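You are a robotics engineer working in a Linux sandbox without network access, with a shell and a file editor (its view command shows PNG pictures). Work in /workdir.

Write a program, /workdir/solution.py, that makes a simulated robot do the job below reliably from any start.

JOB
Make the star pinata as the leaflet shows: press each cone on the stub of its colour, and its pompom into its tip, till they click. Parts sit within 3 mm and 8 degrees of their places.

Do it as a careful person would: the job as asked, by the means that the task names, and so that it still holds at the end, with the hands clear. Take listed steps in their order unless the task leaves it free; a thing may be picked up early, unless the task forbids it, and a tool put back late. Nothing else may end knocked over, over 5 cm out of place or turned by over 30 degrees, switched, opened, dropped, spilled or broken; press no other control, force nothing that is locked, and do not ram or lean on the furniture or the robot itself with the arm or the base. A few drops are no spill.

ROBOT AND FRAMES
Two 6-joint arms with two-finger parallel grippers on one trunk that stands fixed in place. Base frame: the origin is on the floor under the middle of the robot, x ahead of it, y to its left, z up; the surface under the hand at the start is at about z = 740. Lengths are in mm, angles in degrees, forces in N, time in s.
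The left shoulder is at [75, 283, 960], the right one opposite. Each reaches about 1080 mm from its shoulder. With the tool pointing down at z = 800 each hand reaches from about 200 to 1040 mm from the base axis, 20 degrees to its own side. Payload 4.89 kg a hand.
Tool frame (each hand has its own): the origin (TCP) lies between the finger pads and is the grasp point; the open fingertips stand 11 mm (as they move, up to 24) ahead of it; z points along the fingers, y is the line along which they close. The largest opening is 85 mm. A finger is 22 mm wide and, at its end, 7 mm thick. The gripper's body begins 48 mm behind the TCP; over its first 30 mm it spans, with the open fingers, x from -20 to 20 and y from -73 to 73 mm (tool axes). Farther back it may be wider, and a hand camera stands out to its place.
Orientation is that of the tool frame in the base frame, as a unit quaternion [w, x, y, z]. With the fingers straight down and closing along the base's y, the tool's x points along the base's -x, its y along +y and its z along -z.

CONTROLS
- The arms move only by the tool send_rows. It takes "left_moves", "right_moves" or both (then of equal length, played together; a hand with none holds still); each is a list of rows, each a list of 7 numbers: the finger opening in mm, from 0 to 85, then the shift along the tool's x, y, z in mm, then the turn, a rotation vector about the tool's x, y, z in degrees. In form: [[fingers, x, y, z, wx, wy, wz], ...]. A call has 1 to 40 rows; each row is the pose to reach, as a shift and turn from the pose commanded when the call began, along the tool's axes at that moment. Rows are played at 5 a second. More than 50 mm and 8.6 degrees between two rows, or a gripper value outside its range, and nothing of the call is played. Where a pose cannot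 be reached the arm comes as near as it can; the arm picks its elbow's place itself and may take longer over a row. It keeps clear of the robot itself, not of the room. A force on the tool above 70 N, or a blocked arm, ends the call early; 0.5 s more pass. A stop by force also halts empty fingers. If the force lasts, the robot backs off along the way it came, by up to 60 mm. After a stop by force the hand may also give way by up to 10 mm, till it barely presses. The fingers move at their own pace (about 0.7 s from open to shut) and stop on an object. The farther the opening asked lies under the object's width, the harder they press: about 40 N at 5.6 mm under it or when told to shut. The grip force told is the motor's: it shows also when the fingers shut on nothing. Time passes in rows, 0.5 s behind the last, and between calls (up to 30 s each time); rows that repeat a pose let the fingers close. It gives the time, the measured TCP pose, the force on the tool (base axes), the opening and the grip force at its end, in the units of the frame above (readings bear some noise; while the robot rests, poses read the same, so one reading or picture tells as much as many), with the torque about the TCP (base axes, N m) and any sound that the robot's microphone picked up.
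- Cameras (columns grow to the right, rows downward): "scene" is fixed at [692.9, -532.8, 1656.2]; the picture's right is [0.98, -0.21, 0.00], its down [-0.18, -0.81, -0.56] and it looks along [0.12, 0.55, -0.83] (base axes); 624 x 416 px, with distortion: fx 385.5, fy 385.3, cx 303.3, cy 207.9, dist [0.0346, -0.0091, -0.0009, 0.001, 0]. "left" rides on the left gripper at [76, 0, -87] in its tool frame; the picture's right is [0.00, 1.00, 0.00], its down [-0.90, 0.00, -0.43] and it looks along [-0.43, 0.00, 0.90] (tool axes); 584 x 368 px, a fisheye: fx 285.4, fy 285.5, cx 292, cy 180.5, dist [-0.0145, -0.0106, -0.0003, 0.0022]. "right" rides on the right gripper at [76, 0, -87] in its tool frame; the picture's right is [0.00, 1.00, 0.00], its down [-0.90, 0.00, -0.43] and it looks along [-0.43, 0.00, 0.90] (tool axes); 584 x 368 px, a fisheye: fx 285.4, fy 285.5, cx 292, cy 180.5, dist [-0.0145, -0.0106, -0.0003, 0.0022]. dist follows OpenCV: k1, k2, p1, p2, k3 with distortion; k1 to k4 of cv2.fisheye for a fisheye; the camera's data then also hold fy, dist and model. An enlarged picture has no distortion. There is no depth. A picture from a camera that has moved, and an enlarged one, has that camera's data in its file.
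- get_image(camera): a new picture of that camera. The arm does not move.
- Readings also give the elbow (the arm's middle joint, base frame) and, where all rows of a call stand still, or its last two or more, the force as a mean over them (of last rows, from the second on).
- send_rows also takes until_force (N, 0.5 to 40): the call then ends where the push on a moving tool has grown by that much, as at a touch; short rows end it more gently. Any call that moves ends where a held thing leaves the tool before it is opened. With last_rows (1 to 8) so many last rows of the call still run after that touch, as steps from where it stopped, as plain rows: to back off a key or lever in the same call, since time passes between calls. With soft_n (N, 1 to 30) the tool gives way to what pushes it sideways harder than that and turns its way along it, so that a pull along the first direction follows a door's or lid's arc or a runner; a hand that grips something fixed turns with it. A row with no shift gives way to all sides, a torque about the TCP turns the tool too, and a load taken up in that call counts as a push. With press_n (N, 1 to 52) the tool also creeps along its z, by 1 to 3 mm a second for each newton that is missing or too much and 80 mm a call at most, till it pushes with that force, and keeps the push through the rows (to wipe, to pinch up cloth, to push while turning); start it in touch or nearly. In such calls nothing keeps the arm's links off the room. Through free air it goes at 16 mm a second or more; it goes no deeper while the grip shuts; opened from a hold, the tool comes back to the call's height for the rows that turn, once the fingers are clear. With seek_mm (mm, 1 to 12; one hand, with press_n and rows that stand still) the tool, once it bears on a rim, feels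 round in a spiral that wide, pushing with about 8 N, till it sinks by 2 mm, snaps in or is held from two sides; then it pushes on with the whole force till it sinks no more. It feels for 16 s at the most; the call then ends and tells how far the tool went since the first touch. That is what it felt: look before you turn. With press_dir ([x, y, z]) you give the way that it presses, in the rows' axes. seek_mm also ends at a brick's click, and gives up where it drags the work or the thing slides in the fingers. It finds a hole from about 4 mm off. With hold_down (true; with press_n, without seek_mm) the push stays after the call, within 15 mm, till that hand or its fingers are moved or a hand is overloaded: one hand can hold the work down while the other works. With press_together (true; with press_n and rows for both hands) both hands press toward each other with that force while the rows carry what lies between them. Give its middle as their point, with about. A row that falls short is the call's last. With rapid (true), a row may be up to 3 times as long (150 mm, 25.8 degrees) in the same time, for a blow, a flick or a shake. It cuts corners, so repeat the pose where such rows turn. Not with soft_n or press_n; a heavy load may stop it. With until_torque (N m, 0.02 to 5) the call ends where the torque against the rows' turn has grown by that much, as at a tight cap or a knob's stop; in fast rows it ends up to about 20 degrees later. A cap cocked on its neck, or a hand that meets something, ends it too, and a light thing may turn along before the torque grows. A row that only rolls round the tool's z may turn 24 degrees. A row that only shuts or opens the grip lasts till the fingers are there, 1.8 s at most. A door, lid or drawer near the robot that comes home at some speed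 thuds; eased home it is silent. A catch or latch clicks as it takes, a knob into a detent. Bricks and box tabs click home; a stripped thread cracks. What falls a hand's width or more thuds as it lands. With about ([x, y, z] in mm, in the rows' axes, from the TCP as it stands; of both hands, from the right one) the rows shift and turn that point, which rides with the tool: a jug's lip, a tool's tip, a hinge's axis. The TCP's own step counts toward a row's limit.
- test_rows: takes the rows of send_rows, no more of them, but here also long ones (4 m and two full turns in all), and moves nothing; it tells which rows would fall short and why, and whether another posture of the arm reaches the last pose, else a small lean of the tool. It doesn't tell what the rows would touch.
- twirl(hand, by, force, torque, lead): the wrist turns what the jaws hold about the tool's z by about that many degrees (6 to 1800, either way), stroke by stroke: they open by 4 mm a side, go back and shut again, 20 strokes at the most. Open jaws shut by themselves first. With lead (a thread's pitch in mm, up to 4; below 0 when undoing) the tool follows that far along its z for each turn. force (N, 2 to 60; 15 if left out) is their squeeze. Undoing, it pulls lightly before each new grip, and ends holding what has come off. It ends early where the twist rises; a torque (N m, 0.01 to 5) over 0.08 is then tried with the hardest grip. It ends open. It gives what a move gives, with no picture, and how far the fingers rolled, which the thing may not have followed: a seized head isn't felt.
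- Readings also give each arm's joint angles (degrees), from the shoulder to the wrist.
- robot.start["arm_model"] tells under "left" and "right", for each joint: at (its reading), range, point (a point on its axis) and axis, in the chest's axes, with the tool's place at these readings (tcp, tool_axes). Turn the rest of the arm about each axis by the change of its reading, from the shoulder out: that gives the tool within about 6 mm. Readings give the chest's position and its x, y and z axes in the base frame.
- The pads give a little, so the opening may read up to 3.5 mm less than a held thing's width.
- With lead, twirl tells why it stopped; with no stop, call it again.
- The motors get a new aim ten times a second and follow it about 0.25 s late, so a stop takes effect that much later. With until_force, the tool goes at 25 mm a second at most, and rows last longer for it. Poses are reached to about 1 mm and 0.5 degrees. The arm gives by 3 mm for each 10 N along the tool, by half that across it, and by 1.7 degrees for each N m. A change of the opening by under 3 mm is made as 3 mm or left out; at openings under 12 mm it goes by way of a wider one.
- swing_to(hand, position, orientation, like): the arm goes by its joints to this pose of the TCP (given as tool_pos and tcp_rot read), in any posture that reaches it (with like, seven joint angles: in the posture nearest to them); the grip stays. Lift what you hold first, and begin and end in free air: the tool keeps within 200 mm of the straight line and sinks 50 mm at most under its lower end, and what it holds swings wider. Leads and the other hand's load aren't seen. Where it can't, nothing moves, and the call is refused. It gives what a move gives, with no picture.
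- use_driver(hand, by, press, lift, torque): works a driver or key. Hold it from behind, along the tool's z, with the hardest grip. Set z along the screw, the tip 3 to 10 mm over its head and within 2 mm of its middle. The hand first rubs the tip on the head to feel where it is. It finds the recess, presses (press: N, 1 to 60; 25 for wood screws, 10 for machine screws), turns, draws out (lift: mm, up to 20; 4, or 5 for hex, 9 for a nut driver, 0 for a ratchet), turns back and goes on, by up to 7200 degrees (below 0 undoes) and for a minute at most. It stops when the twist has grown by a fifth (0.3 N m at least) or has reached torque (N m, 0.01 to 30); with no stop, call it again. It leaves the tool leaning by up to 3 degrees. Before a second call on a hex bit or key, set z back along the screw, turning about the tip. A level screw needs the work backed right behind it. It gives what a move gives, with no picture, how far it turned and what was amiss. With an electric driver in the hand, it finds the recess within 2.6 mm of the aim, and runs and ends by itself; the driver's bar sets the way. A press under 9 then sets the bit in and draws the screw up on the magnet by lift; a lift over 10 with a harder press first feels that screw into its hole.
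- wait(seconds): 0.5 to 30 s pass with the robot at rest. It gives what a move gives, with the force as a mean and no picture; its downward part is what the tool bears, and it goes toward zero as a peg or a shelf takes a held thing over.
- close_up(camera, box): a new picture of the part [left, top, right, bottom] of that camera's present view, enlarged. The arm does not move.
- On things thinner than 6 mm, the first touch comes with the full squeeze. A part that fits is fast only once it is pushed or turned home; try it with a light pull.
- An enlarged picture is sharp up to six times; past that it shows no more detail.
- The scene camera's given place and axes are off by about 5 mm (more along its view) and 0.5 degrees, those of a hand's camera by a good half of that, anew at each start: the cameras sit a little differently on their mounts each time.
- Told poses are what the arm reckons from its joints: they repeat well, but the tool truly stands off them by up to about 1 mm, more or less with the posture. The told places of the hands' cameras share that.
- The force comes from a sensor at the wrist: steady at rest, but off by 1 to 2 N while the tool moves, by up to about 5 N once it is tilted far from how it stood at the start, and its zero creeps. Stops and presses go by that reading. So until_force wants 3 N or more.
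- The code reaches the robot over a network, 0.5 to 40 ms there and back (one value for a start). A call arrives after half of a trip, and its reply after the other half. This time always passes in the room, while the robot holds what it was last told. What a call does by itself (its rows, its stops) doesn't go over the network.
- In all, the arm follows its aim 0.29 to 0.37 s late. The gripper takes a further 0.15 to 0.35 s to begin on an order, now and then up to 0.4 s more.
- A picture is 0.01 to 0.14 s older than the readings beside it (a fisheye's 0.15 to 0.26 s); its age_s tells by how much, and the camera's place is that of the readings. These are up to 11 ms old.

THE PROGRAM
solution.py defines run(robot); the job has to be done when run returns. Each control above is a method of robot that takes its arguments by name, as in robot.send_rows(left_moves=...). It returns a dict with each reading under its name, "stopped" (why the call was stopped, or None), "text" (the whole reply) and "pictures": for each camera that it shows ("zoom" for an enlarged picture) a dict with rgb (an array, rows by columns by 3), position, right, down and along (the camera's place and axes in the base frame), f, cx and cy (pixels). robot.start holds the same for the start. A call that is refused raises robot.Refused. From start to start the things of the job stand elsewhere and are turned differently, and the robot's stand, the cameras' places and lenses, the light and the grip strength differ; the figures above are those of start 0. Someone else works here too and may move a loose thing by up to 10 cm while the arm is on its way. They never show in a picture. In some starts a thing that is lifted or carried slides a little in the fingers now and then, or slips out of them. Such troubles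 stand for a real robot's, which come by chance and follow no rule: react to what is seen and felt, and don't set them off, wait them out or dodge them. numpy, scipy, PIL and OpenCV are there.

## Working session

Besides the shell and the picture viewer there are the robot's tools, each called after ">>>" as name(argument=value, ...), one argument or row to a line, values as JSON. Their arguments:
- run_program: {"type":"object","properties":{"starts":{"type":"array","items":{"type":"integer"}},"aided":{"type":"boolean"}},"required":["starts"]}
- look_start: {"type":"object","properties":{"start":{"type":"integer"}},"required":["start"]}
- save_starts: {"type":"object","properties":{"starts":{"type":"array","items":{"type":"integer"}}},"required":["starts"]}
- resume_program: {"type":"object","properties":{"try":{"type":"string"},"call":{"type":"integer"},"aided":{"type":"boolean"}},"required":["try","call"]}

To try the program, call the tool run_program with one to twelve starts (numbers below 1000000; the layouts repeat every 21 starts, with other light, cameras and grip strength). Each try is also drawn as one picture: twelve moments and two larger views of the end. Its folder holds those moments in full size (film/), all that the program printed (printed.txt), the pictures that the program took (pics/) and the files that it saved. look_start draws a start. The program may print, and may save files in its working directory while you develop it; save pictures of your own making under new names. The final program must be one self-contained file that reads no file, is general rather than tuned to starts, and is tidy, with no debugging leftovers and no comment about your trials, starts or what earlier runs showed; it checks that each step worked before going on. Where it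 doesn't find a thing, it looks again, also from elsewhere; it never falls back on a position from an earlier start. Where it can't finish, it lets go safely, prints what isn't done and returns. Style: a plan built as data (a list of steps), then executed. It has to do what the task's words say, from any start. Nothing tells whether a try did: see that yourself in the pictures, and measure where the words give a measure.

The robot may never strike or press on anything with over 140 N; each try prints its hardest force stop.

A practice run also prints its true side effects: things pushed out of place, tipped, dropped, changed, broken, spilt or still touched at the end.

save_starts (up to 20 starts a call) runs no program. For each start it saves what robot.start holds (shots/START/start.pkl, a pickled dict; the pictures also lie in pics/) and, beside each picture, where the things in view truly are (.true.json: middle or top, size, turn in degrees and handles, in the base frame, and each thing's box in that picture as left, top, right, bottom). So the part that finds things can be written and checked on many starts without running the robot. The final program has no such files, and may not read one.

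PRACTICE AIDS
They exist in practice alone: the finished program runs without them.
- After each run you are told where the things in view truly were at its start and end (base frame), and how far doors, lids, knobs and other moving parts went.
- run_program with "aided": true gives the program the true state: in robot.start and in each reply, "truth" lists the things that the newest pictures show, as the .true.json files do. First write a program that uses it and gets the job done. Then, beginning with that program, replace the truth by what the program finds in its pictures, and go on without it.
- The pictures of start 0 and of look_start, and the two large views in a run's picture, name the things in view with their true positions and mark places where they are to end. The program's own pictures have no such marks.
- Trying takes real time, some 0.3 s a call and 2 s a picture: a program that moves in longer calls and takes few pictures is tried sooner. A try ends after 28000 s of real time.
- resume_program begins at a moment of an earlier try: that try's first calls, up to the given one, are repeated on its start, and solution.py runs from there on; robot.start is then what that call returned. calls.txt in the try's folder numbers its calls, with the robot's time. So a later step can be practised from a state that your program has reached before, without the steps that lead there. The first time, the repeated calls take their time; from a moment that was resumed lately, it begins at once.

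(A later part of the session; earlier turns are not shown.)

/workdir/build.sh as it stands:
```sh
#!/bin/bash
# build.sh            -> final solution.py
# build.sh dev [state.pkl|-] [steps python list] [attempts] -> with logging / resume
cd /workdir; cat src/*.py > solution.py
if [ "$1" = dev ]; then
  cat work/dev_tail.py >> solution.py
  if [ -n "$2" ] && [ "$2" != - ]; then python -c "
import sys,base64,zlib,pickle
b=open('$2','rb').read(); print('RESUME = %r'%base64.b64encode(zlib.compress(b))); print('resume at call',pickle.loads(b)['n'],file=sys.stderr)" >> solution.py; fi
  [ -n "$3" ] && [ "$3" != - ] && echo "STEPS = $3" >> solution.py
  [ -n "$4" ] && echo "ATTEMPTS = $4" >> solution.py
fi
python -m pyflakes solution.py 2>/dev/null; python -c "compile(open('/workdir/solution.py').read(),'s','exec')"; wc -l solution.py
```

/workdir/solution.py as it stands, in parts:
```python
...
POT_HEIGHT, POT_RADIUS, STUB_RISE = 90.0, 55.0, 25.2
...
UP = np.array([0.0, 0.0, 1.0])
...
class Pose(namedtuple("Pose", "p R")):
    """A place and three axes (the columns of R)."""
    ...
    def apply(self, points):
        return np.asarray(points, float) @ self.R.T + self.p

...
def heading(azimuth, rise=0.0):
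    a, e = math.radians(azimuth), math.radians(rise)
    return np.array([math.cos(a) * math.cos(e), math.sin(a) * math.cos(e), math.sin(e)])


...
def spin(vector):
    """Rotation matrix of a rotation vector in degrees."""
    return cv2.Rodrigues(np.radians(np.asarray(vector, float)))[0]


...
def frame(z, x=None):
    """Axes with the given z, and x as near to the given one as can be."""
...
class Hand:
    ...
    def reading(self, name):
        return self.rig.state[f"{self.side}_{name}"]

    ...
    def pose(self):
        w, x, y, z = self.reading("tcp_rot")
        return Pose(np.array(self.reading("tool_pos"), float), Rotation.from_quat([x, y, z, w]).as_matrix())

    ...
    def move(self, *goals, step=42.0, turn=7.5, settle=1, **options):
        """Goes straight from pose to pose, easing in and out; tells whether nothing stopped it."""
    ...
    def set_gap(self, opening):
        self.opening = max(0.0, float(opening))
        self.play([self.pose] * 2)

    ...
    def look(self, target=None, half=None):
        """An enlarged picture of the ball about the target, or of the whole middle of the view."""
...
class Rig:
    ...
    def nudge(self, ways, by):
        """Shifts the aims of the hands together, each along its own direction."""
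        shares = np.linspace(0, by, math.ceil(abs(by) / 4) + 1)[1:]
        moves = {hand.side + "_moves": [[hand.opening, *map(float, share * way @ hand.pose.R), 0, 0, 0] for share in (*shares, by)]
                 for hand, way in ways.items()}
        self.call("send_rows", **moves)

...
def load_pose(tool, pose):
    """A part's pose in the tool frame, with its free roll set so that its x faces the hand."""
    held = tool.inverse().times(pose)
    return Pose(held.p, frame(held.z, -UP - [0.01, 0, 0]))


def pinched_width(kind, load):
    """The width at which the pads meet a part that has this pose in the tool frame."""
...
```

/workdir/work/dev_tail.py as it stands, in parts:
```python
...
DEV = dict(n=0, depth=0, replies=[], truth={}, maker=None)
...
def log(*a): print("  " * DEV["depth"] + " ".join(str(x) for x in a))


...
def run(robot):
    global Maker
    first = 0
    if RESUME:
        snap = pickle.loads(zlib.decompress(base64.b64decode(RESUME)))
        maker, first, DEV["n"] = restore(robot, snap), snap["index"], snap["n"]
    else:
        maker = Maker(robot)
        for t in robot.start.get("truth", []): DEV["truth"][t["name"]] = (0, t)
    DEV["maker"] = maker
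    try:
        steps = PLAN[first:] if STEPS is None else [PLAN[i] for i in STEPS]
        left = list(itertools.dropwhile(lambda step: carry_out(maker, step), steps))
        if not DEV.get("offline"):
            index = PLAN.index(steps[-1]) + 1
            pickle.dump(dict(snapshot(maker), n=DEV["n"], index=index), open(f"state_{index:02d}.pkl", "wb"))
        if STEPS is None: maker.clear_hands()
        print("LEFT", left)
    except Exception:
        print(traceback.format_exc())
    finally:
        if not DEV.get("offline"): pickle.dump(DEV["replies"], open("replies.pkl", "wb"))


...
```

```bash
cd /workdir; cut -c1-260 runs/024_start0/printed.txt | head -230
```

```text
==== step 3 ('fit', 'cone', 'orange') after call 32
present (cone, orange) left
  hold right 94.62
  #33 t64 R 7 rows  -> [750.3  20.  914.8] F[ 1.5 -0.3  0.6] gap 35.7/40 of 0.0
  #34 close_up right
  = pot_likeness 0.93 (0.0s)
  = locate_pot [750.3  19.3 831.1] yaw -20.1 [truth #34 [751.  19. 812.] tilt 0 yaw -20.0] (0.1s)
  #35 t66 R 2 rows  -> [750.3  20.  914.9] F[0.7 0.3 0.4] gap 54.0/0 of 54.0
  #36 t67 R 2 rows  -> [750.  20. 954.] F[ 0.1  0.2 -0.1] gap 54.0/0 of 54.0
  watch (cone, orange) left
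    #37 t71 R 14 rows  -> [648.2  55.6 988.6] F[ 1.1 -0.3 -0.5] gap 80.1/0 of 80.0
fetch (cone, orange) left
  #38 t74 L 13 rows  -> [811.5 313.2 915.2] F[-0.3  0.2  0.1] gap 80.4/0 of 80.0
  #39 close_up left
  = locate 1/1 views orange cone mid [808.7 313.1 767.1] az 157 tilt 98 [truth #39 [809. 313. 765.] tilt 101 yaw -113.0] like (0.76) (0.3s)
  = choose_grasp Grasp(cost 1.4 <[829.4 298.5 785.3] z az 19.0 tilt 150.4 x az 151.7> open 58 direct True) load <[-14.6   0.   19.6] z az -0.0 tilt 104.0 x az 180.0> (0.9s)
  #40 t78 L 9 rows  -> [807.2 291.5 825.7] F[ 0.3 -1.  -2.1] gap 58.5/0 of 58.1
  #41 close_up left
  = locate 2/2 views orange cone mid [808.9 312.9 765.3] az 156 tilt 103 [truth #41 [809. 313. 765.] tilt 101 yaw -113.0] like (0.76, 0.75) (0.6s)
  = choose_grasp Grasp(cost 1.5 <[828.  298.7 785.4] z az 13.6 tilt 146.8 x az 151.0> open 58 direct True) load <[-14.6  -0.   19.6] z az 0.0 tilt 104.0 x az -180.0> (0.3s)
  #42 t80 L 1 rows  -> [804.4 292.8 822.9] F[ 0.4 -1.2 -2.5] gap 58.5/0 of 58.1
  take (cone, orange) left Grasp(cost 1.5 <[828.  298.7 785.4] z az 13.6 tilt 146.8 x az 151.0> open 58 direct True)
    #43 t82 L 10 rows {'until_force': 5} -> [827.8 298.9 784.4] F[ 0.4 -1.3 -2.6] gap 58.5/0 of 58.1
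    #44 t84 L 2 rows  -> [827.9 299.  784.6] F[ 0.1 -1.1 -2.4] gap 42.3/13 of 39.8
    #45 t86 L 5 rows  -> [827.5 298.1 824.8] F[ 0.3 -1.4 -2.9] gap 42.3/13 of 39.8
set_on (cone, orange) left
  watch (cone, orange) left
  #46 t90 L 16 rows  -> [736.8 110.  889.1] F[-0.4  0.3 -0.2] gap 42.9/16 of 39.8
  #47 close_up left
  #48 close_up right
    like (0.76, 0.77)
  = measure in seat frame [-1.4 -1.5 31.6] lean 2.0 moved [-0.7  0.4  0.1] 1.7 | orange cone mid [729.3 139.3 888.7] az 99 tilt 63 [truth #48 [729. 140. 888.] tilt 63 yaw -157.0] | pot [751.   18.4 831.2] yaw -20.3 [truth #48 [751.  19. 812.] tilt 0 yaw -20.0]
  #49 t91 L 2 rows  -> [738.1 110.2 890. ] F[-0.1  0.3  0.5] gap 42.9/15 of 39.8
  #50 t95 L 14 rows {'until_force': 5} -> [743.3  83.6 877.2] F[-1.   1.5  1.3] gap 42.9/16 of 39.8 stopped in row 14 (left hand): the force on the tool changed by as much as was asked; the commanded pose now lies on the row's line, as far along as t
  #51 close_up left
  #52 close_up right
    like (0.77, 0.76)
  = measure in seat frame [-0.6  0.3  1.3] lean 0.1 moved [-0.2  0.1  0.1] 0.2 | orange cone mid [735.1 112.7 876.2] az 100 tilt 64 [truth #52 [735. 113. 875.] tilt 65 yaw -156.0] | pot [751.5  18.8 831.4] yaw -20.0 [truth #52 [751.  19. 812.] tilt 0 yaw -20.0
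  press (cone, orange) left
    #53 t100 R 22 rows  -> [767.8 -77.  876.9] F[2.6 0.  0.9] gap 0.0/32 of 0.0
    #54 t102 R 6 rows {'until_force': 3} -> [766.5 -69.4 872.6] F[2.9 0.2 1.1] gap 0.0/32 of 0.0
    #55 t103 L 2 rows  -> [743.6  83.4 877.3] F[-2.8  3.6  3.1] gap 42.9/15 of 39.8
    #55 t103 R 2 rows  -> [766.8 -69.2 872.4] F[ 2.8 -2.1  3.1] gap 0.0/30 of 0.0
    #56 t104 L 2 rows  -> [743.6  83.3 877.3] F[-2.9  6.9  3.1] gap 42.9/16 of 39.8
    #56 t104 R 2 rows  -> [766.8 -69.1 872.4] F[ 3.6 -5.3  3.7] gap 0.0/30 of 0.0
    #57 t106 L 2 rows  -> [743.6  83.1 877.4] F[-3.1  9.4  4.7] gap 42.9/15 of 39.8
    #57 t106 R 2 rows  -> [766.9 -69.1 872.3] F[ 2.3 -7.7  5.8] gap 0.0/30 of 0.0
    #58 t107 L 2 rows  -> [743.8  82.8 877.5] F[-5.6 14.7  7.6] gap 42.9/15 of 39.8
    #58 t107 R 2 rows  -> [767.  -69.1 872.4] F[  1.5 -12.6   6.2] gap 0.0/30 of 0.0
    #59 t108 L 2 rows  -> [743.8  82.7 877.5] F[-5.9 15.   7.3] gap 42.9/16 of 39.8
    #59 t108 R 2 rows  -> [767.  -69.  872.4] F[  4.8 -15.7   7.2] gap 0.0/30 of 0.0
    #60 t109 L 2 rows  -> [743.5  81.5 876.8] F[-8.5 18.1  8.5] gap 42.9/16 of 39.8 heard: snap
    #60 t109 R 2 rows  -> [767.1 -69.1 872.3] F[  3.  -17.6  10. ] gap 0.0/30 of 0.0 heard: snap
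    #61 t110 L 4 rows  -> [743.3  81.9 876.7] F[-0.8 -2.6  0.3] gap 42.9/16 of 39.8
    #61 t110 R 4 rows  -> [767.1 -69.1 872.3] F[ 2.6 -0.5  1.7] gap 0.0/30 of 0.0
    #62 t112 R 5 rows  -> [ 772.6 -104.4  889.2] F[2.2 0.6 0.5] gap 0.0/32 of 0.0
  #63 t113 L 2 rows  -> [743.4  83.1 876.7] F[-0.6  0.1  0.3] gap 55.2/0 of 54.9
  #64 t115 L 6 rows  -> [752.3  77.4 920.8] F[-0.3  0.4 -0.2] gap 55.2/0 of 54.9
check (cone, orange) left
  #65 close_up left
  = fit_joint (1.29, 1.05, 3.22) pot moved [ 1.  -0.1  0.7]
    like (0.78)
==== step 4 ('fit', 'cone', 'blue') after call 65
present (cone, blue) left
  #66 t119 L 15 rows  -> [ 500.2  399.8 1100.3] F[ 0.4 -0.3 -0.4] gap 55.2/0 of 54.9
  hold right 150.20
    #67 t123 R 17 rows  -> [752.8  17.8 954.5] F[ 0.2 -0.1 -0.4] gap 54.0/0 of 54.0
    #68 close_up right
    = pot_likeness 0.90 (0.0s)
    = locate_pot [750.9  19.6 831.1] yaw -20.0 [truth #68 [751.  19. 812.] tilt 0 yaw -20.0] (0.1s)
    #69 t126 R 10 rows {'until_force': 7} -> [751.1  20.1 913.5] F[0.4 0.1 0.2] gap 54.0/0 of 54.0
    #70 t128 R 2 rows  -> [750.8  19.6 913.7] F[-1.3 -1.6  0.7] gap 36.0/40 of 0.0
  #71 t131 R 12 rows  -> [752.4  19.1 913.8] F[-0.8 -0.4  0. ] gap 35.7/40 of 0.0
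  #72 close_up right
  = pot_likeness 0.93 (0.0s)
  = locate_pot [752.9  19.7 831.1] yaw 39.7 [truth #72 [753.  20. 812.] tilt 0 yaw 39.0] (0.1s)
  #73 t132 R 2 rows  -> [752.4  19.1 913.8] F[0.4 0.1 0. ] gap 54.3/0 of 54.0
  #74 t133 R 2 rows  -> [752.4  19.3 953.8] F[ 1.2 -0.3 -0.1] gap 54.3/0 of 54.0
  watch (cone, blue) left
    #75 t136 R 9 rows  -> [643.9  88.  987.2] F[ 0.4 -0.1 -0.6] gap 80.4/0 of 80.0
fetch (cone, blue) left
  #76 t139 L 10 rows  -> [689.6 369.8 940.7] F[ 0.3 -0.3 -0.7] gap 80.1/0 of 80.0
  #77 close_up left
  = locate 1/1 views blue cone mid [721.7 385.1 765.5] az -81 tilt 95 [truth #77 [721. 384. 765.] tilt 101 yaw 13.0] like (0.80) (0.3s)
  = choose_grasp Grasp(cost 1.0 <[717.7 410.2 783.5] z az 99.1 tilt 160.5 x az -80.9> open 58 direct True) load <[-14.6  -0.   19.6] z az 0.0 tilt 104.0 x az -180.0> (0.3s)
  #78 t144 L 19 rows  -> [720.2 395.2 826.3] F[-0.5 -0.2 -0.4] gap 57.9/0 of 58.1
  #79 close_up left
  = locate 2/2 views blue cone mid [721.6 383.9 765.7] az -77 tilt 103 [truth #79 [721. 384. 765.] tilt 101 yaw 13.0] like (0.80, 0.81) (0.7s)
  = choose_grasp Grasp(cost 1.2 <[716.3 406.3 786.7] z az 103.3 tilt 153.3 x az -76.7> open 58 direct True) load <[-14.6  -0.   19.6] z az 0.0 tilt 104.0 x az -180.0> (0.2s)
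  #80 t146 L 2 rows  -> [720.7 387.  826.6] F[-0.3 -0.3 -0.8] gap 57.9/0 of 58.1
  take (cone, blue) left Grasp(cost 1.2 <[716.3 406.3 786.7] z az 103.3 tilt 153.3 x az -76.7> open 58 direct True)
    #81 t149 L 10 rows {'until_force': 5} -> [716.2 405.8 787. ] F[-0.8 -0.2 -0.3] gap 57.9/0 of 58.1
    #82 t150 L 2 rows  -> [716.2 405.8 787. ] F[-0.6 -0.2 -0.4] gap 44.1/25 of 39.8
    #83 t152 L 5 rows  -> [716.1 406.  826.9] F[-0.6 -0.3 -1.5] gap 44.1/25 of 39.8
set_on (cone, blue) left
  watch (cone, blue) left
  #84 t158 L 25 rows  -> [737.3 163.4 891.3] F[-0.7  0.3 -0.5] gap 44.1/25 of 39.8
  #85 t161 L 8 rows  -> [740.4 110.8 890.7] F[-0.3  0.9  0.6] gap 44.7/25 of 39.8
  #86 close_up left
  #87 close_up right
    like (0.84, 0.91)
  = measure in seat frame [-0.4 -0.4 32.4] lean 1.1 moved [-0.1  0.2  1. ] 0.8 | blue cone mid [732.6 140.6 889.6] az 99 tilt 64 [truth #87 [733. 141. 888.] tilt 63 yaw -167.0] | pot [753.2  19.1 831.3] yaw 39.5 [truth #87 [753.  20. 812.] tilt 0 yaw 39.0] (0.
  #88 t162 L 2 rows  -> [741.1 109.8 890.8] F[-0.4  0.2  0.4] gap 44.7/25 of 39.8
  #89 t166 L 14 rows {'until_force': 5} -> [745.5  83.5 878.3] F[0.1 0.7 1.2] gap 44.7/25 of 39.8 stopped in row 14 (left hand): the force on the tool changed by as much as was asked; the commanded pose now lies on the row's line, as far along as t
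  #90 close_up left
  #91 close_up right
    like (0.84, 0.83)
  = measure in seat frame [0.4 0.3 1. ] lean 0.6 moved [ 0.1 -0.2  0.4] 0.2 | blue cone mid [737.6 113.1 876.9] az 100 tilt 65 [truth #91 [737. 114. 875.] tilt 64 yaw -167.0] | pot [753.   19.5 831.7] yaw 39.5 [truth #91 [753.  19. 812.] tilt 0 yaw 39.0] (0.3s
  press (cone, blue) left
    #92 t172 R 27 rows  -> [769.2 -76.  877.4] F[ 2.9 -0.3  1.2] gap 0.0/32 of 0.0
    #93 t174 R 6 rows {'until_force': 3} -> [767.8 -69.2 873.3] F[2.9 0.  0.6] gap 0.0/32 of 0.0
    #94 t175 L 2 rows  -> [745.5  83.3 878.2] F[-0.4  3.6  2.3] gap 44.7/25 of 39.8
    #94 t175 R 2 rows  -> [768.  -68.7 872.6] F[ 3.1 -1.1  1.5] gap 0.0/30 of 0.0
    #95 t176 L 2 rows  -> [745.8  83.2 878.3] F[-2.7  7.5  3. ] gap 44.7/25 of 39.8
    #95 t176 R 2 rows  -> [767.9 -68.7 872.6] F[ 4.  -5.5  3.2] gap 0.0/30 of 0.0
    #96 t177 L 2 rows  -> [746.   83.1 878.3] F[-2.8 10.1  4.9] gap 44.7/25 of 39.8
    #96 t177 R 2 rows  -> [767.9 -68.7 872.6] F[ 2.7 -7.7  5.1] gap 0.0/30 of 0.0
    #97 t178 L 2 rows  -> [746.1  82.7 878.3] F[-3.8 14.8  7.6] gap 44.7/26 of 39.8
    #97 t178 R 2 rows  -> [767.9 -68.7 872.6] F[  5.2 -10.7   4.3] gap 0.0/30 of 0.0
    #98 t180 L 2 rows  -> [746.   81.7 878. ] F[-6.9 17.5  7.5] gap 44.7/26 of 39.8 heard: snap
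    #98 t180 R 2 rows  -> [767.9 -68.7 872.6] F[  3.4 -13.1   7. ] gap 0.0/30 of 0.0 heard: snap
    #99 t181 L 3 rows  -> [745.6  82.3 877.9] F[ 2.1 -1.4  0.1] gap 44.7/25 of 39.8
    #99 t181 R 3 rows  -> [767.9 -68.6 872.5] F[ 3.  -0.1  0.6] gap 0.0/31 of 0.0
    #100 t182 R 2 rows  -> [ 773.1 -104.1  889.1] F[2.4 0.2 0.5] gap 0.0/32 of 0.0
  #101 t183 L 2 rows  -> [745.9  82.8 877.9] F[-0.3  0.6  0.4] gap 57.3/0 of 56.7
  #102 t185 L 6 rows  -> [754.2  76.3 921.1] F[-0.6  0.1 -0.1] gap 57.3/0 of 56.7
check (cone, blue) left
  #103 close_up left
  = fit_joint (2.14, 0.18, 2.98) pot moved [0.4 0.2 1.4]
    like (0.80)
==== step 5 ('fit', 'cone', 'green') after call 103
present (cone, green) left
  #104 t189 L 15 rows  -> [ 500.5  400.6 1099.7] F[-0.3  0.  -0.3] gap 56.7/0 of 56.7
  hold right 239.83
    #105 t194 R 23 rows  -> [753.5  20.  954.6] F[-0.1  0.4  0.6] gap 53.7/0 of 54.0
    #106 close_up right
    = pot_likeness 0.93 (0.0s)
    = locate_pot [753.1  19.7 831.1] yaw 39.5 [truth #106 [753.  20. 812.] tilt 0 yaw 39.0] (0.1s)
    #107 t197 R 10 rows {'until_force': 7} -> [753.3  18.9 914.2] F[0.7 0.  0.7] gap 53.7/0 of 54.0
    #108 t199 R 2 rows  -> [753.1  19.1 914.4] F[-0.6  0.5  0.7] gap 36.0/40 of 0.0
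  #109 t204 R 20 rows  -> [753.1  20.  914.3] F[-0.3  0.   0.5] gap 36.0/40 of 0.0
  #110 close_up right
  = pot_likeness 0.93 (0.0s)
  = locate_pot [752.9  19.8 831.1] yaw -79.3 [truth #110 [753.  20. 812.] tilt 0 yaw -79.0] (0.1s)
  #111 t205 R 2 rows  -> [753.1  20.  914.4] F[ 0.7 -0.1  0.3] gap 54.3/0 of 54.0
  #112 t206 R 2 rows  -> [753.4  19.8 954. ] F[0.  0.2 0.4] gap 54.3/0 of 54.0
  watch (cone, green) left
    #113 t210 R 13 rows  -> [649.1  56.4 988.5] F[ 0.7  0.2 -0.6] gap 80.4/0 of 80.0
fetch (cone, green) left
  #114 t212 L 11 rows  -> [683.2 525.  907.8] F[-0.3  0.1  0.6] gap 80.1/0 of 80.0
  #115 close_up left
  = locate 1/1 views green cone mid [693.5 510.9 765.6] az 7 tilt 89 [truth #115 [692. 510. 765.] tilt 86 yaw 97.0] like (0.76) (0.1s)
  = choose_grasp Grasp(cost 1.6 <[675.6 508.8 781.9] z az -173.1 tilt 166.8 x az 6.9> open 58 direct True) load <[-23.3   0.   22.8] z az -0.0 tilt 104.0 x az 180.0> (1.2s)
  #116 t219 L 23 rows  -> [685.  512.4 839.2] F[-0.1  0.9  0.8] gap 57.9/0 of 57.9
  #117 t221 L 7 rows  -> [685.6 510.2 825.9] F[-0.5  0.8  1.3] gap 57.9/0 of 57.9
  #118 close_up left
  = locate 2/2 views green cone mid [692.2 510.9 766.8] az 7 tilt 86 [truth #118 [692. 510. 765.] tilt 86 yaw 97.0] like (0.76, 0.80) (0.2s)
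  = choose_grasp Grasp(cost 1.5 <[673.4 508.6 782. ] z az -172.9 tilt 170.2 x az 7.1> open 58 direct True) load <[-23.3   0.   22.8] z az 0.0 tilt 104.0 x az -180.0> (0.4s)
  #119 t223 L 1 rows  -> [681.3 509.8 826.1] F[-0.3  0.2  0.5] gap 57.9/0 of 57.9
  take (cone, green) left Grasp(cost 1.5 <[673.4 508.6 782. ] z az -172.9 tilt 170.2 x az 7.1> open 58 direct True)
    #120 t225 L 10 rows {'until_force': 5} -> [672.8 508.5 782.4] F[-0.5  0.4  0.8] gap 57.9/0 of 57.9
    #121 t227 L 2 rows  -> [672.8 508.5 782.5] F[-0.2  0.1  1.1] gap 43.5/23 of 39.6
    #122 t229 L 5 rows  -> [673.5 508.1 822. ] F[-0.3  0.3  0.1] gap 43.5/20 of 39.6
set_on (cone, green) left
  watch (cone, green) left
  #123 t235 L 23 rows  -> [708.4 291.1 863.8] F[-0.3  0.8  0.4] gap 43.5/20 of 39.6
  #124 t239 L 19 rows  -> [737.2 116.7 896. ] F[-0.4  0.4 -0.1] gap 44.4/22 of 39.6
  #125 close_up left
  #126 close_up right
    like (0.75, 0.77)
  = measure in seat frame [-0.7 -1.2 31.4] lean 0.5 moved [-0.3 -0.2 -0.5] 0.1 | green cone mid [729.5 139.2 888.2] az 101 tilt 65 [truth #126 [729. 140. 887.] tilt 64 yaw -165.0] | pot [753.8  18.8 831.3] yaw -79.4 [truth #126 [753.  20. 812.] tilt 0 yaw -79.
  #127 t240 L 2 rows  -> [738.2 116.7 895.9] F[-0.3  0.5 -0.4] gap 44.4/23 of 39.6
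  #128 t244 L 14 rows {'until_force': 5} -> [744.  90. 884.] F[-0.4  1.1  0.6] gap 44.4/23 of 39.6 stopped in row 14 (left hand): the force on the tool changed by as much as was asked; the commanded pose now lies on the row's line, as far along as t
  #129 close_up left
  #130 close_up right
    like (0.79, 0.76)
  = measure in seat frame [3.6 1.3 1.4] lean 2.9 moved [ 0.9 -1.1  3.4] 2.7 | green cone mid [736.8 112.2 877.6] az 101 tilt 67 [truth #130 [736. 113. 875.] tilt 65 yaw -165.0] | pot [753.6  19.  831.3] yaw -79.3 [truth #130 [753.  19. 812.] tilt 0 yaw -80.0] 
  press (cone, green) left
    #131 t250 R 22 rows  -> [771.2 -76.8 876.7] F[2.2 0.  0.6] gap 0.0/32 of 0.0
    #132 t252 R 6 rows {'until_force': 3} -> [769.9 -69.  872.4] F[3.2 0.  1. ] gap 0.0/32 of 0.0
    #133 t253 L 2 rows  -> [743.9  90.  884. ] F[-0.4  3.4  3.2] gap 44.4/22 of 39.6
    #133 t253 R 2 rows  -> [770.1 -68.6 872.5] F[ 2.7 -1.9  1.5] gap 0.0/30 of 0.0
    #134 t254 L 2 rows  -> [744.   89.8 884. ] F[-2.2  6.3  3.6] gap 44.4/23 of 39.6
    #134 t254 R 2 rows  -> [770.  -68.5 872.5] F[ 3.7 -5.9  2.4] gap 0.0/30 of 0.0
    #135 t255 L 2 rows  -> [743.9  89.5 884. ] F[-2.4 10.9  5.7] gap 44.4/23 of 39.6
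    #135 t255 R 2 rows  -> [770.2 -68.6 872.5] F[ 2.8 -8.2  4.7] gap 0.0/30 of 0.0
    #136 t256 L 2 rows  -> [744.1  89.5 884. ] F[-4.5 14.1  8.1] gap 44.4/22 of 39.6
    #136 t256 R 2 rows  -> [770.2 -68.6 872.5] F[  4.4 -11.2   4.3] gap 0.0/30 of 0.0
    #137 t257 L 2 rows  -> [744.3  88.6 884.1] F[-4.2 14.8  7.4] gap 44.1/22 of 39.6
    #137 t257 R 2 rows  -> [770.2 -68.5 872.5] F[  4.5 -15.5   6.2] gap 0.0/30 of 0.0
    #138 t258 L 2 rows  -> [744.8  86.6 884.3] F[-3.7 13.4  8.9] gap 43.5/22 of 39.6
    #138 t258 R 2 rows  -> [770.3 -68.5 872.5] F[  2.9 -18.2   8.8] gap 0.0/30 of 0.0
    #139 t259 L 2 rows  -> [745.5  84.9 884.1] F[-3.7 12.  10.9] gap 43.2/20 of 39.6
    #139 t259 R 2 rows  -> [770.4 -68.1 872.6] F[  5.2 -20.3   8. ] gap 0.0/30 of 0.0
    #140 t260 L 2 rows  -> [746.2  82.7 883.9] F[-3.2 11.7 11.3] gap 43.2/18 of 39.6
    #140 t260 R 2 rows  -> [770.7 -67.8 872.7] F[  6.9 -22.8  10.3] gap 0.0/30 of 0.0
    #141 t261 L 2 rows  -> [746.3  81.2 883.6] F[-1.9 12.2 12.5] gap 42.9/18 of 39.6
    #141 t261 R 2 rows  -> [771.3 -67.5 872.8] F[  6.7 -24.1  12.3] gap 0.0/30 of 0.0
    #142 t262 L 2 rows  -> [746.9  79.6 883. ] F[-2.2 12.5 10.9] gap 42.9/18 of 39.6
    #142 t262 R 2 rows  -> [770.8 -64.1 872.3] F[  7.  -18.6  12.6] gap 0.0/30 of 0.0
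    #143 t264 L 5 rows  -> [744.1  89.2 884. ] F[-0.7 -0.8  1.4] gap 42.9/17 of 39.6
    #143 t264 R 5 rows  -> [769.9 -68.5 872.2] F[2.5 0.2 0.4] gap 0.0/32 of 0.0
    #144 t266 R 5 rows  -> [ 776.5 -104.   889.5] F[2.7 0.6 0.8] gap 0.0/33 of 0.0
  #145 t268 L 9 rows  -> [738.2 116.8 895.3] F[-0.3 -0.3  0.1] gap 42.9/17 of 39.6
  watch (cone, green) left
    #146 t272 R 17 rows  -> [683.4  -4.8 979.2] F[ 1.8  0.1 -0.6] gap 80.7/0 of 80.0
  #147 t277 L 18 rows  -> [718.4 117.3 886.9] F[ 0.7 -1.8 -4.2] gap 42.9/17 of 39.6
  #148 close_up left
  #149 close_up right
    like (0.75, None)
  = measure in seat frame [ 2.2  7.8 38.6] lean 2.7 moved [ 3.3 13.   4. ] 1.2 | green cone mid [734.8 152.3 892.3] az 100 tilt 66 [truth #149 [739. 153. 891.] tilt 67 yaw 140.0] | pot [753.1  24.9 830.2] yaw -77.5 [truth #149 [754.  24. 812.] tilt 0 yaw -78.0
  #150 t278 L 3 rows  -> [712.4 108.3 881.7] F[ 0.5 -1.8 -4.9] gap 42.9/17 of 39.6
  #151 close_up left
  #152 close_up right
    like (0.80, None)
  = measure in seat frame [-2.2  9.  30.1] lean 3.4 moved [ 7.8  2.1 -2.7] 3.2 | green cone mid [732.5 145.2 885.8] az 106 tilt 64 [truth #152 [731. 145. 887.] tilt 67 yaw 141.0] | pot [752.9  24.8 830.1] yaw -77.5 [truth #152 [754.  24. 812.] tilt 0 yaw -78.0
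  #153 t280 L 3 rows  -> [703.7 107.8 884.5] F[ 0.9 -1.8 -4.1] gap 42.9/17 of 39.6
  #154 close_up left
  #155 close_up right
    like (0.90, None)
  = measure in seat frame [-3.1 10.  27. ] lean 3.5 moved [10.7  0.5 -3.9] 3.3 | green cone mid [738.9 145.  882.5] az 99 tilt 66 [truth #155 [724. 144. 888.] tilt 67 yaw 141.0] | pot [752.7  25.1 830.2] yaw -77.4 [truth #155 [754.  24. 812.] tilt 0 yaw -78.0]
  #156 t282 L 4 rows  -> [690.5 107.7 881.5] F[ 0.3 -2.2 -4.9] gap 42.9/18 of 39.6
  #157 close_up left
  #158 close_up right
    like (0.90, None)
  = measure in seat frame [ 0.  -0.8 31.5] lean 3.0 moved [-0.7  0.2  0. ] 3.1 | green cone mid [727.6 144.9 887.4] az 99 tilt 65 [truth #158 [711. 143. 890.] tilt 66 yaw 123.0] | pot [752.8  24.8 830.1] yaw -77.5 [truth #158 [754.  24. 812.] tilt 0 yaw -78.0]
  #159 t283 L 2 rows  -> [691.3 105.6 880.8] F[ 0.3 -2.1 -5.1] gap 42.9/17 of 39.6
  #160 t286 L 14 rows {'until_force': 5} -> [696.1  78.  866.4] F[ 0.1 -1.5 -4.2] gap 41.7/9 of 39.6
  #161 close_up left
  #162 close_up right
```

```bash
cd /workdir; python - <<'EOF'
s=open('work/dev_tail.py').read()
s=s.replace("""    DEV["maker"] = maker
    try:
""","""    DEV["maker"] = maker
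    try:
        if "experiment" in globals():
            maker.rig.state.update({k: v for k, v in robot.start.items() if k != "pictures"})
            return experiment(maker)
""")
open('work/dev_tail.py','w').write(s)
EOF
cat > work/exp_slip.py <<'EOF'


def experiment(m):
    L, R = m.hands
    L.opening, R.opening = 39.8, 0.0
    axis = heading(100, STUB_RISE)
    back = heading(100, -STUB_RISE)
    p0 = L.pose.p
    for i in range(9):
        ways = {L: -axis}
        if -R.force @ back < L.force @ axis + 2: ways[R] = back
        m.rig.nudge(ways, 1.5)
        log("force", L.force @ axis, -R.force @ back, "slid", (p0 - L.pose.p) @ axis)
        if L.force @ axis > 42: break
    R.look(L.pose.p, 80)
    L.look(L.pose.p, 60)
EOF
./build.sh dev runs/024_start0/state_03.pkl - 1; cat work/exp_slip.py >> solution.py; sed -n 25,32p runs/024_start0/calls.txt | cut -c1-200; sed -n 58,62p runs/024_start0/calls.txt | cut -c1-200
```

```text
2096 solution.py
25 48.0 s send_rows
26 48.0 s close_up
27 56.5 s send_rows
28 56.5 s close_up
29 59.2 s send_rows
30 60.7 s send_rows
31 62.2 s send_rows
32 62.2 s close_up
58 106.6 s send_rows
59 107.7 s send_rows
60 108.8 s send_rows
61 110.2 s send_rows
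62 111.9 s send_rows
resume at call 32
```

>>> resume_program(
  try="024_start0",
  call=60,
  aided=true,
)

```text
start 0: the program ran to its end; ended at 116 s after 9 calls; force stops 0; side effects: pinata pot is still touched; pinata cone orange is still touched; picture: runs/025_start0/film.png
truly, at the start (base frame, mm): papered pinata pot middle [779.0, 22.0, 812.0], turned -39.0 degrees; yellow cone middle [700.0, 303.0, 767.0], turned -158.0 degrees; red cone middle [880.0, 481.0, 795.0], turned -92.0 degrees; blue cone middle [721.0, 384.0, 765.0], turned 13.0 degrees; orange cone middle [809.0, 313.0, 765.0], turned -113.0 degrees; green cone middle [692.0, 510.0, 765.0], turned 97.0 degrees; pink cone middle [787.0, 380.0, 765.0], turned 2.0 degrees; purple cone middle [870.0, 407.0, 765.0], turned -115.0 degrees; yellow pompom middle [735.0, -210.0, 768.0], turned -90.0 degrees; red pompom middle [800.0, -145.0, 768.0], turned -90.0 degrees; blue pompom middle [865.0, -145.0, 768.0], turned -90.0 degrees; orange pompom middle [683.0, -166.0, 749.0], turned 69.0 degrees; green pompom middle [758.0, -338.0, 750.0], turned -19.0 degrees; pink pompom middle [670.0, -310.0, 750.0], turned -125.0 degrees; purple pompom middle [911.0, -279.0, 749.0], turned 60.0 degrees; pompom board middle [800.0, -210.0, 751.0], turned -90.0 degrees
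truly, at the end (base frame, mm): papered pinata pot middle [752.0, 19.0, 812.0], turned -20.0 degrees; yellow cone middle [700.0, 303.0, 767.0], turned -158.0 degrees; red cone middle [880.0, 481.0, 795.0], turned -92.0 degrees; blue cone middle [721.0, 384.0, 765.0], turned 13.0 degrees; orange cone middle [735.0, 112.0, 874.0], turned -156.0 degrees; green cone middle [692.0, 510.0, 765.0], turned 97.0 degrees; pink cone middle [787.0, 380.0, 765.0], turned 1.0 degrees; purple cone middle [870.0, 407.0, 765.0], turned -115.0 degrees; yellow pompom middle [735.0, -210.0, 768.0], turned -90.0 degrees; red pompom middle [800.0, -145.0, 768.0], turned -90.0 degrees; blue pompom middle [865.0, -145.0, 768.0], turned -90.0 degrees; orange pompom middle [683.0, -166.0, 749.0], turned 69.0 degrees; green pompom middle [758.0, -338.0, 750.0], turned -19.0 degrees; pink pompom middle [670.0, -310.0, 750.0], turned -125.0 degrees; purple pompom middle [911.0, -279.0, 749.0], turned 60.0 degrees; pompom board middle [800.0, -210.0, 751.0], turned -90.0 degrees
#33 t110 L 2 rows  -> [743.7  80.1 876.1] F[-7.3 17.9  9.2] gap 42.9/16 of 39.8
#33 t110 R 2 rows  -> [767.  -68.9 872.2] F[  4.4 -20.5   9.6] gap 0.0/30 of 0.0
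force 21.014501400005845 23.0459703778646 slid 1.7014673875342958
#34 t111 L 2 rows  -> [744.1  79.  875.8] F[-8.6 19.6  9.6] gap 42.9/16 of 39.8
force 22.903908339912004 23.024972495781302 slid 2.8722385685537155
#35 t112 L 2 rows  -> [744.2  78.7 875.7] F[-8.6 22.  10.6] gap 42.9/15 of 39.8
#35 t112 R 2 rows  -> [767.1 -68.9 872.2] F[  3.  -23.2  11.4] gap 0.0/30 of 0.0
force 25.468281302846002 25.998320786701523 slid 3.1978528635077477
#36 t113 L 2 rows  -> [744.3  78.6 875.6] F[-11.8  26.2  13.7] gap 42.9/16 of 39.8
#36 t113 R 2 rows  -> [767.2 -68.9 872.2] F[  4.3 -27.7  13.3] gap 0.0/30 of 0.0
force 31.03352505163964 31.021422613885704 slid 3.3452510191810765
#37 t114 L 2 rows  -> [744.1  78.7 875.3] F[-10.5  28.3  13. ] gap 42.9/16 of 39.8
#37 t114 R 2 rows  -> [767.5 -68.9 872.2] F[  3.6 -30.7  13.2] gap 0.0/30 of 0.0
force 32.402490970598095 33.542101675805235 slid 3.3524524232573656
#38 t115 L 2 rows  -> [744.1  78.6 875.3] F[-10.   31.4  14.8] gap 42.9/17 of 39.8
#38 t115 R 2 rows  -> [767.5 -68.9 872.2] F[  4.9 -33.4  14.5] gap 0.0/30 of 0.0
force 35.85268306988452 36.705790674523676 slid 3.4415604928977452
#39 t116 L 2 rows  -> [744.2  78.4 875.3] F[-13.6  37.4  18. ] gap 42.9/16 of 39.8
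#39 t116 R 2 rows  -> [767.6 -68.8 872.2] F[  6.6 -35.9  14.2] gap 0.0/30 of 0.0
force 43.12729862886715 39.072865294963044 slid 3.635488789054929
#40 close_up right
#41 close_up left
```

```bash
cd /workdir; cat > work/exp_slip.py <<'EOF'


def experiment(m):
    L, R = m.hands
    L.opening, R.opening = 39.8, 0.0
    axis = heading(100, STUB_RISE)
    back = heading(100, -STUB_RISE)
    DEV["depth"] = 6
    Lpose = Pose(np.array([743.4, 82.3, 876.6]), L.pose.R)
    base = Pose(Lpose.apply([-14.6, 0, 19.6]) + [-0.5, 0, 0], frame(axis, UP))
    R0 = L.pose.R
    for roll, place, ahead, squeeze in [(0, 24, 17, 4.3), (0, 20, 10, 5.8), (0, 38, 10, 4.3), (0, 38, 19, 4.3), (0, 52, 14, 4.3), 
                                        (20, 20, 10, 4.3), (20, 24, 17, 4.3), (20, 38, 10, 4.3), (20, 38, 19, 4.3), (20, 52, 14, 4.3), (10, 20, 10, 5.8), (10, 32, 10, 4.3)]:
        L.set_gap(58)
        axes = spin(axis * roll) @ R0
        tool = Pose(base.p + axis * place - axes @ [0, 0, ahead], axes)
        L.move(tool, step=8.0, settle=2)
        load = load_pose(L.pose, base)
        width = pinched_width("cone", load)
        rest = {L: L.force, R: R.force}
        L.set_gap(width - squeeze)
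        p0, out = L.pose.p, f"roll {roll} place {place} ahead {ahead} width {width:.1f} asked {L.opening:.1f} gap {L.gap}/{L.reading('gripper_force')}:"
        gone = {L: 0.0, R: 0.0}
        for target in (9, 15, 19, 23, 27, 31, 35):
            force = {L: (L.force - rest[L]) @ axis, R: -(R.force - [2.6, 0, 0.6]) @ back}
            by = {h: float(np.clip((min(target, force[L] + 9) - force[h]) * 0.38, -1, 3.5)) for h in (L, R)}
            m.rig.nudge({L: -axis * by[L] / 4, R: back * by[R] / 4}, 4)
            gone = {h: gone[h] + by[h] for h in gone}
            slid = (p0 - L.pose.p) @ axis
            out += f" {(L.force - rest[L]) @ axis:.0f}N@{slid:.1f}({L.gap}/{L.reading('gripper_force'):.0f})"
            if slid > (4 if place < 30 else 7): break
        m.rig.nudge({L: axis * (gone[L] - slid + 0.5) / 16, R: -back * gone[R] / 16}, 16)
        print("RESULT", out)
EOF
./build.sh dev runs/024_start0/state_03.pkl - 1; cat work/exp_slip.py >> solution.py
```

```text
2096 solution.py
resume at call 32
```

>>> resume_program(
  try="024_start0",
  call=61,
)

```text
start 0: the program ran to its end; ended at 279 s after 129 calls; force stops 0; side effects: pinata cone orange is still touched; picture: runs/026_start0/film.png
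truly, at the start (base frame, mm): papered pinata pot middle [779.0, 22.0, 812.0], turned -39.0 degrees; yellow cone middle [700.0, 303.0, 767.0], turned -158.0 degrees; red cone middle [880.0, 481.0, 795.0], turned -92.0 degrees; blue cone middle [721.0, 384.0, 765.0], turned 13.0 degrees; orange cone middle [809.0, 313.0, 765.0], turned -113.0 degrees; green cone middle [692.0, 510.0, 765.0], turned 97.0 degrees; pink cone middle [787.0, 380.0, 765.0], turned 2.0 degrees; purple cone middle [870.0, 407.0, 765.0], turned -115.0 degrees; yellow pompom middle [735.0, -210.0, 768.0], turned -90.0 degrees; red pompom middle [800.0, -145.0, 768.0], turned -90.0 degrees; blue pompom middle [865.0, -145.0, 768.0], turned -90.0 degrees; orange pompom middle [683.0, -166.0, 749.0], turned 69.0 degrees; green pompom middle [758.0, -338.0, 750.0], turned -19.0 degrees; pink pompom middle [670.0, -310.0, 750.0], turned -125.0 degrees; purple pompom middle [911.0, -279.0, 749.0], turned 60.0 degrees; pompom board middle [800.0, -210.0, 751.0], turned -90.0 degrees
truly, at the end (base frame, mm): papered pinata pot middle [753.0, 21.0, 812.0], turned -18.0 degrees; yellow cone middle [700.0, 303.0, 767.0], turned -158.0 degrees; blue cone middle [721.0, 384.0, 765.0], turned 13.0 degrees; orange cone middle [733.0, 113.0, 874.0], turned -154.0 degrees; green cone middle [692.0, 510.0, 765.0], turned 97.0 degrees; pink cone middle [787.0, 380.0, 765.0], turned 1.0 degrees; purple cone middle [870.0, 407.0, 765.0], turned -115.0 degrees; yellow pompom middle [735.0, -210.0, 768.0], turned -90.0 degrees; blue pompom middle [865.0, -145.0, 768.0], turned -90.0 degrees; orange pompom middle [683.0, -166.0, 749.0], turned 69.0 degrees; purple pompom middle [911.0, -279.0, 749.0], turned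 60.0 degrees; pompom board middle [800.0, -210.0, 751.0], turned -90.0 degrees; cone board middle [802.0, 407.0, 744.0], turned -92.0 degrees; star pinata leaflet middle [1163.0, 64.0, 873.0], turned -69.0 degrees
   #149 t263 L 2 rows  -> [744.1  85.7 871.8] F[-8.8 28.4 13. ] gap 44.1/34 of 38.2
            #149 t263 R 2 rows  -> [767.4 -67.5 871.7] F[  4.6 -33.4  12.3] gap 0.0/30 of 0.0
            #150 t265 L 5 rows  -> [743.9  85.9 871.8] F[1.9 0.5 1. ] gap 44.1/33 of 38.2
            #150 t265 R 5 rows  -> [767.1 -68.5 871.9] F[2.8 0.  1.5] gap 0.0/32 of 0.0
RESULT roll 10 place 20 ahead 10 width 44.0 asked 38.2 gap 44.4/34.4: 10N@0.1(44.4/34) 14N@0.1(44.4/34) 21N@0.3(44.4/35) 23N@0.3(44.1/34) 28N@0.6(44.1/34) 29N@1.1(44.1/34) 31N@2.9(44.1/34)
            #151 t266 L 2 rows  -> [742.8  86.1 871.7] F[-0.3  0.6  1. ] gap 57.9/0 of 58.0
            #152 t268 L 4 rows  -> [740.3  98.4 878.2] F[-0.4  0.5  0.9] gap 57.9/0 of 58.0
            #153 t270 L 2 rows  -> [740.5  98.5 878.4] F[-0.3  0.8  3.8] gap 43.2/33 of 37.4
            #154 t271 L 2 rows  -> [740.6  98.5 878.4] F[-3.7  7.2  6.7] gap 43.2/33 of 37.4
            #154 t271 R 2 rows  -> [767.3 -67.6 871.9] F[ 2.9 -6.2  2.7] gap 0.0/30 of 0.0
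            #155 t272 L 2 rows  -> [740.8  98.3 878.4] F[-6.4 13.6 10.3] gap 43.2/33 of 37.4
            #155 t272 R 2 rows  -> [767.3 -67.5 871.8] F[  3.6 -13.2   4.4] gap 0.0/30 of 0.0
            #156 t273 L 2 rows  -> [740.8  98.3 878.4] F[-6.8 16.3 10.3] gap 43.2/34 of 37.4
            #156 t273 R 2 rows  -> [767.3 -67.5 871.8] F[  4.8 -15.5   6.4] gap 0.0/30 of 0.0
            #157 t274 L 2 rows  -> [740.8  98.3 878.4] F[-6.5 19.  12.4] gap 43.2/33 of 37.4
            #157 t274 R 2 rows  -> [767.3 -67.4 871.8] F[  5.1 -20.6   8.1] gap 0.0/30 of 0.0
            #158 t275 L 2 rows  -> [741.3  98.  878.5] F[-9.  24.9 14.5] gap 43.2/33 of 37.4
            #158 t275 R 2 rows  -> [767.5 -67.4 871.7] F[  3.7 -26.    9.9] gap 0.0/30 of 0.0
            #159 t276 L 2 rows  -> [741.3  98.  878.5] F[-8.7 25.  15. ] gap 43.2/33 of 37.4
            #159 t276 R 2 rows  -> [767.5 -67.3 871.7] F[  5.2 -28.2   9.6] gap 0.0/30 of 0.0
            #160 t277 L 2 rows  -> [741.5  97.9 878.4] F[-11.1  30.5  17.1] gap 43.2/34 of 37.4
            #160 t277 R 2 rows  -> [767.5 -67.3 871.7] F[  6.1 -33.6  11.2] gap 0.0/30 of 0.0
            #161 t279 L 5 rows  -> [741.2  98.3 878.3] F[-1.   1.4  3.5] gap 43.2/34 of 37.4
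            #161 t279 R 5 rows  -> [767.  -68.5 872. ] F[2.7 0.  1. ] gap 0.0/32 of 0.0
RESULT roll 10 place 32 ahead 10 width 41.7 asked 37.4 gap 43.2/33.3: 9N@0.0(43.2/33) 17N@0.2(43.2/33) 19N@0.2(43.2/34) 22N@0.2(43.2/33) 29N@0.5(43.2/33) 29N@0.5(43.2/33) 35N@0.7(43.2/34)
```

```bash
cd /workdir; grep -E "RESULT|heard|stopped|Error" runs/026_start0/printed.txt | cut -c1-300
```

```text
RESULT roll 0 place 24 ahead 17 width 43.9 asked 39.6 gap 42.9/15.3: 10N@0.0(42.9/15) 16N@0.3(42.9/16) 17N@0.5(42.9/15) 18N@2.6(42.9/19) 22N@4.5(42.9/19)
RESULT roll 0 place 20 ahead 10 width 44.0 asked 38.2 gap 42.9/26.1: 11N@0.0(42.9/26) 13N@0.1(42.9/26) 20N@0.2(42.9/26) 24N@0.3(42.9/26) 26N@0.5(42.9/27) 29N@0.6(42.9/26) 25N@4.1(42.9/23)
RESULT roll 0 place 38 ahead 10 width 39.5 asked 35.2 gap 39.9/23.3: 11N@0.0(39.9/23) 15N@0.1(39.9/24) 19N@0.2(39.9/23) 25N@0.3(39.9/24) 25N@0.4(39.9/24) 32N@0.5(39.9/24) 35N@0.6(39.9/23)
RESULT roll 0 place 38 ahead 19 width 39.3 asked 35.0 gap 39.3/18.8: 10N@0.2(39.3/19) 14N@0.3(39.3/20) 21N@0.3(39.3/19) 22N@0.3(39.3/19) 27N@0.6(39.3/19) 32N@0.7(39.3/19) 35N@0.8(39.3/19)
RESULT roll 0 place 52 ahead 14 width 34.0 asked 29.7 gap 34.5/22.5: 10N@0.1(34.5/22) 14N@0.2(34.5/22) 20N@0.3(34.5/22) 24N@0.5(34.5/22) 27N@0.6(34.5/22) 30N@0.7(34.5/23) 36N@0.8(34.5/22)
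RESULT roll 20 place 20 ahead 10 width 44.0 asked 39.7 gap 44.7/24.0: 11N@0.1(44.7/24) 13N@0.1(44.7/24) 19N@0.3(44.7/24) 22N@0.9(44.7/24) 23N@2.0(44.7/25) 25N@4.7(44.7/25)
RESULT roll 20 place 24 ahead 17 width 43.9 asked 39.6 gap 44.7/29.7: 10N@0.0(44.7/30) 16N@0.2(44.7/30) 19N@0.2(44.7/30) 21N@0.3(44.7/30) 26N@1.1(44.7/29) 28N@2.8(44.7/30) 26N@6.2(44.7/30)
RESULT roll 20 place 38 ahead 10 width 39.4 asked 35.1 gap 40.8/25.8: 9N@0.1(40.8/26) 14N@0.1(40.8/26) 20N@0.2(40.8/26) 25N@0.2(40.8/26) 25N@0.3(40.8/26) 31N@0.3(40.8/26) 37N@0.4(40.8/26)
RESULT roll 20 place 38 ahead 19 width 39.3 asked 35.0 gap 39.3/22.0: 11N@0.2(39.3/22) 14N@0.2(39.3/22) 19N@0.3(39.3/22) 24N@0.4(39.3/22) 25N@0.4(39.3/21) 33N@0.7(39.3/22) 36N@0.9(39.3/22)
RESULT roll 20 place 52 ahead 14 width 34.1 asked 29.8 gap 35.1/24.7: 10N@0.1(35.1/24) 15N@-0.2(35.1/24) 21N@-0.2(35.1/24) 23N@-0.1(35.1/24) 27N@-0.0(35.1/24) 31N@0.0(35.1/24) 34N@0.1(35.1/24)
RESULT roll 10 place 20 ahead 10 width 44.0 asked 38.2 gap 44.4/34.4: 10N@0.1(44.4/34) 14N@0.1(44.4/34) 21N@0.3(44.4/35) 23N@0.3(44.1/34) 28N@0.6(44.1/34) 29N@1.1(44.1/34) 31N@2.9(44.1/34)
RESULT roll 10 place 32 ahead 10 width 41.7 asked 37.4 gap 43.2/33.3: 9N@0.0(43.2/33) 17N@0.2(43.2/33) 19N@0.2(43.2/34) 22N@0.2(43.2/33) 29N@0.5(43.2/33) 29N@0.5(43.2/33) 35N@0.7(43.2/34)
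```

```bash
cd /workdir; ls runs/024_start0/pics | tr '\n' ' ' | cut -c1-1500; cat work/tile.py
```

```text
042_zoom.json 042_zoom.png 045_zoom.json 045_zoom.png 051_zoom.json 051_zoom.png 054_zoom.json 054_zoom.png 062_zoom.json 062_zoom.png 063_zoom.json 063_zoom.png 067_zoom.json 067_zoom.png 068_zoom.json 068_zoom.png 084_zoom.json 084_zoom.png 088_zoom.json 088_zoom.png 093_zoom.json 093_zoom.png 099_zoom.json 099_zoom.png 101_zoom.json 101_zoom.png 110_zoom.json 110_zoom.png 111_zoom.json 111_zoom.png 114_zoom.json 114_zoom.png 115_zoom.json 115_zoom.png 129_zoom.json 129_zoom.png 133_zoom.json 133_zoom.png 137_zoom.json 137_zoom.png 143_zoom.json 143_zoom.png 147_zoom.json 147_zoom.png 155_zoom.json 155_zoom.png 156_zoom.json 156_zoom.png 159_zoom.json 159_zoom.png 160_zoom.json 160_zoom.png 180_zoom.json 180_zoom.png 181_zoom.json 181_zoom.png 184_zoom.json 184_zoom.png 185_zoom.json 185_zoom.png 187_zoom.json 187_zoom.png 188_zoom.json 188_zoom.png 190_zoom.json 190_zoom.png 191_zoom.json 191_zoom.png 194_zoom.json 194_zoom.png 195_zoom.json 195_zoom.png 216_zoom.json 216_zoom.png 217_zoom.json 217_zoom.png 219_zoom.json 219_zoom.png 220_zoom.json 220_zoom.png 
import sys,cv2,numpy as np
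# tile.py out cols height files...
out,cols,h=sys.argv[1],int(sys.argv[2]),int(sys.argv[3])
ims=[cv2.imread(f) for f in sys.argv[4:]]
ims=[cv2.resize(i,(int(i.shape[1]*h/i.shape[0]),h),interpolation=cv2.INTER_CUBIC if h>i.shape[0] else cv2.INTER_AREA) for i in ims]
for i,f in zip(ims,sys.argv[4:]): cv2.putText(i,f.split('/')[-1][:-4],(4,14),0,0.45,(0,255,255),1)
w=max(i.shape[1] for i in ims)
ims=[cv2.copyMakeBorder(i,0,0,0,w-i.shape[1],0) for i in ims]
while len(ims)%cols: ims.append(np.zeros_like(ims[0]))
cv2.imwrite(out,np.vstack([np.hstack(ims[i:i+cols]) for i in range(0,len(ims),cols)]))
```

```bash
cd /workdir/runs/024_start0/pics; python /workdir/work/tile.py /workdir/work/t.png 4 380 155_zoom.png 156_zoom.png 159_zoom.png 160_zoom.png 180_zoom.png 181_zoom.png 187_zoom.png 188_zoom.png
```

```text
(no output)
```

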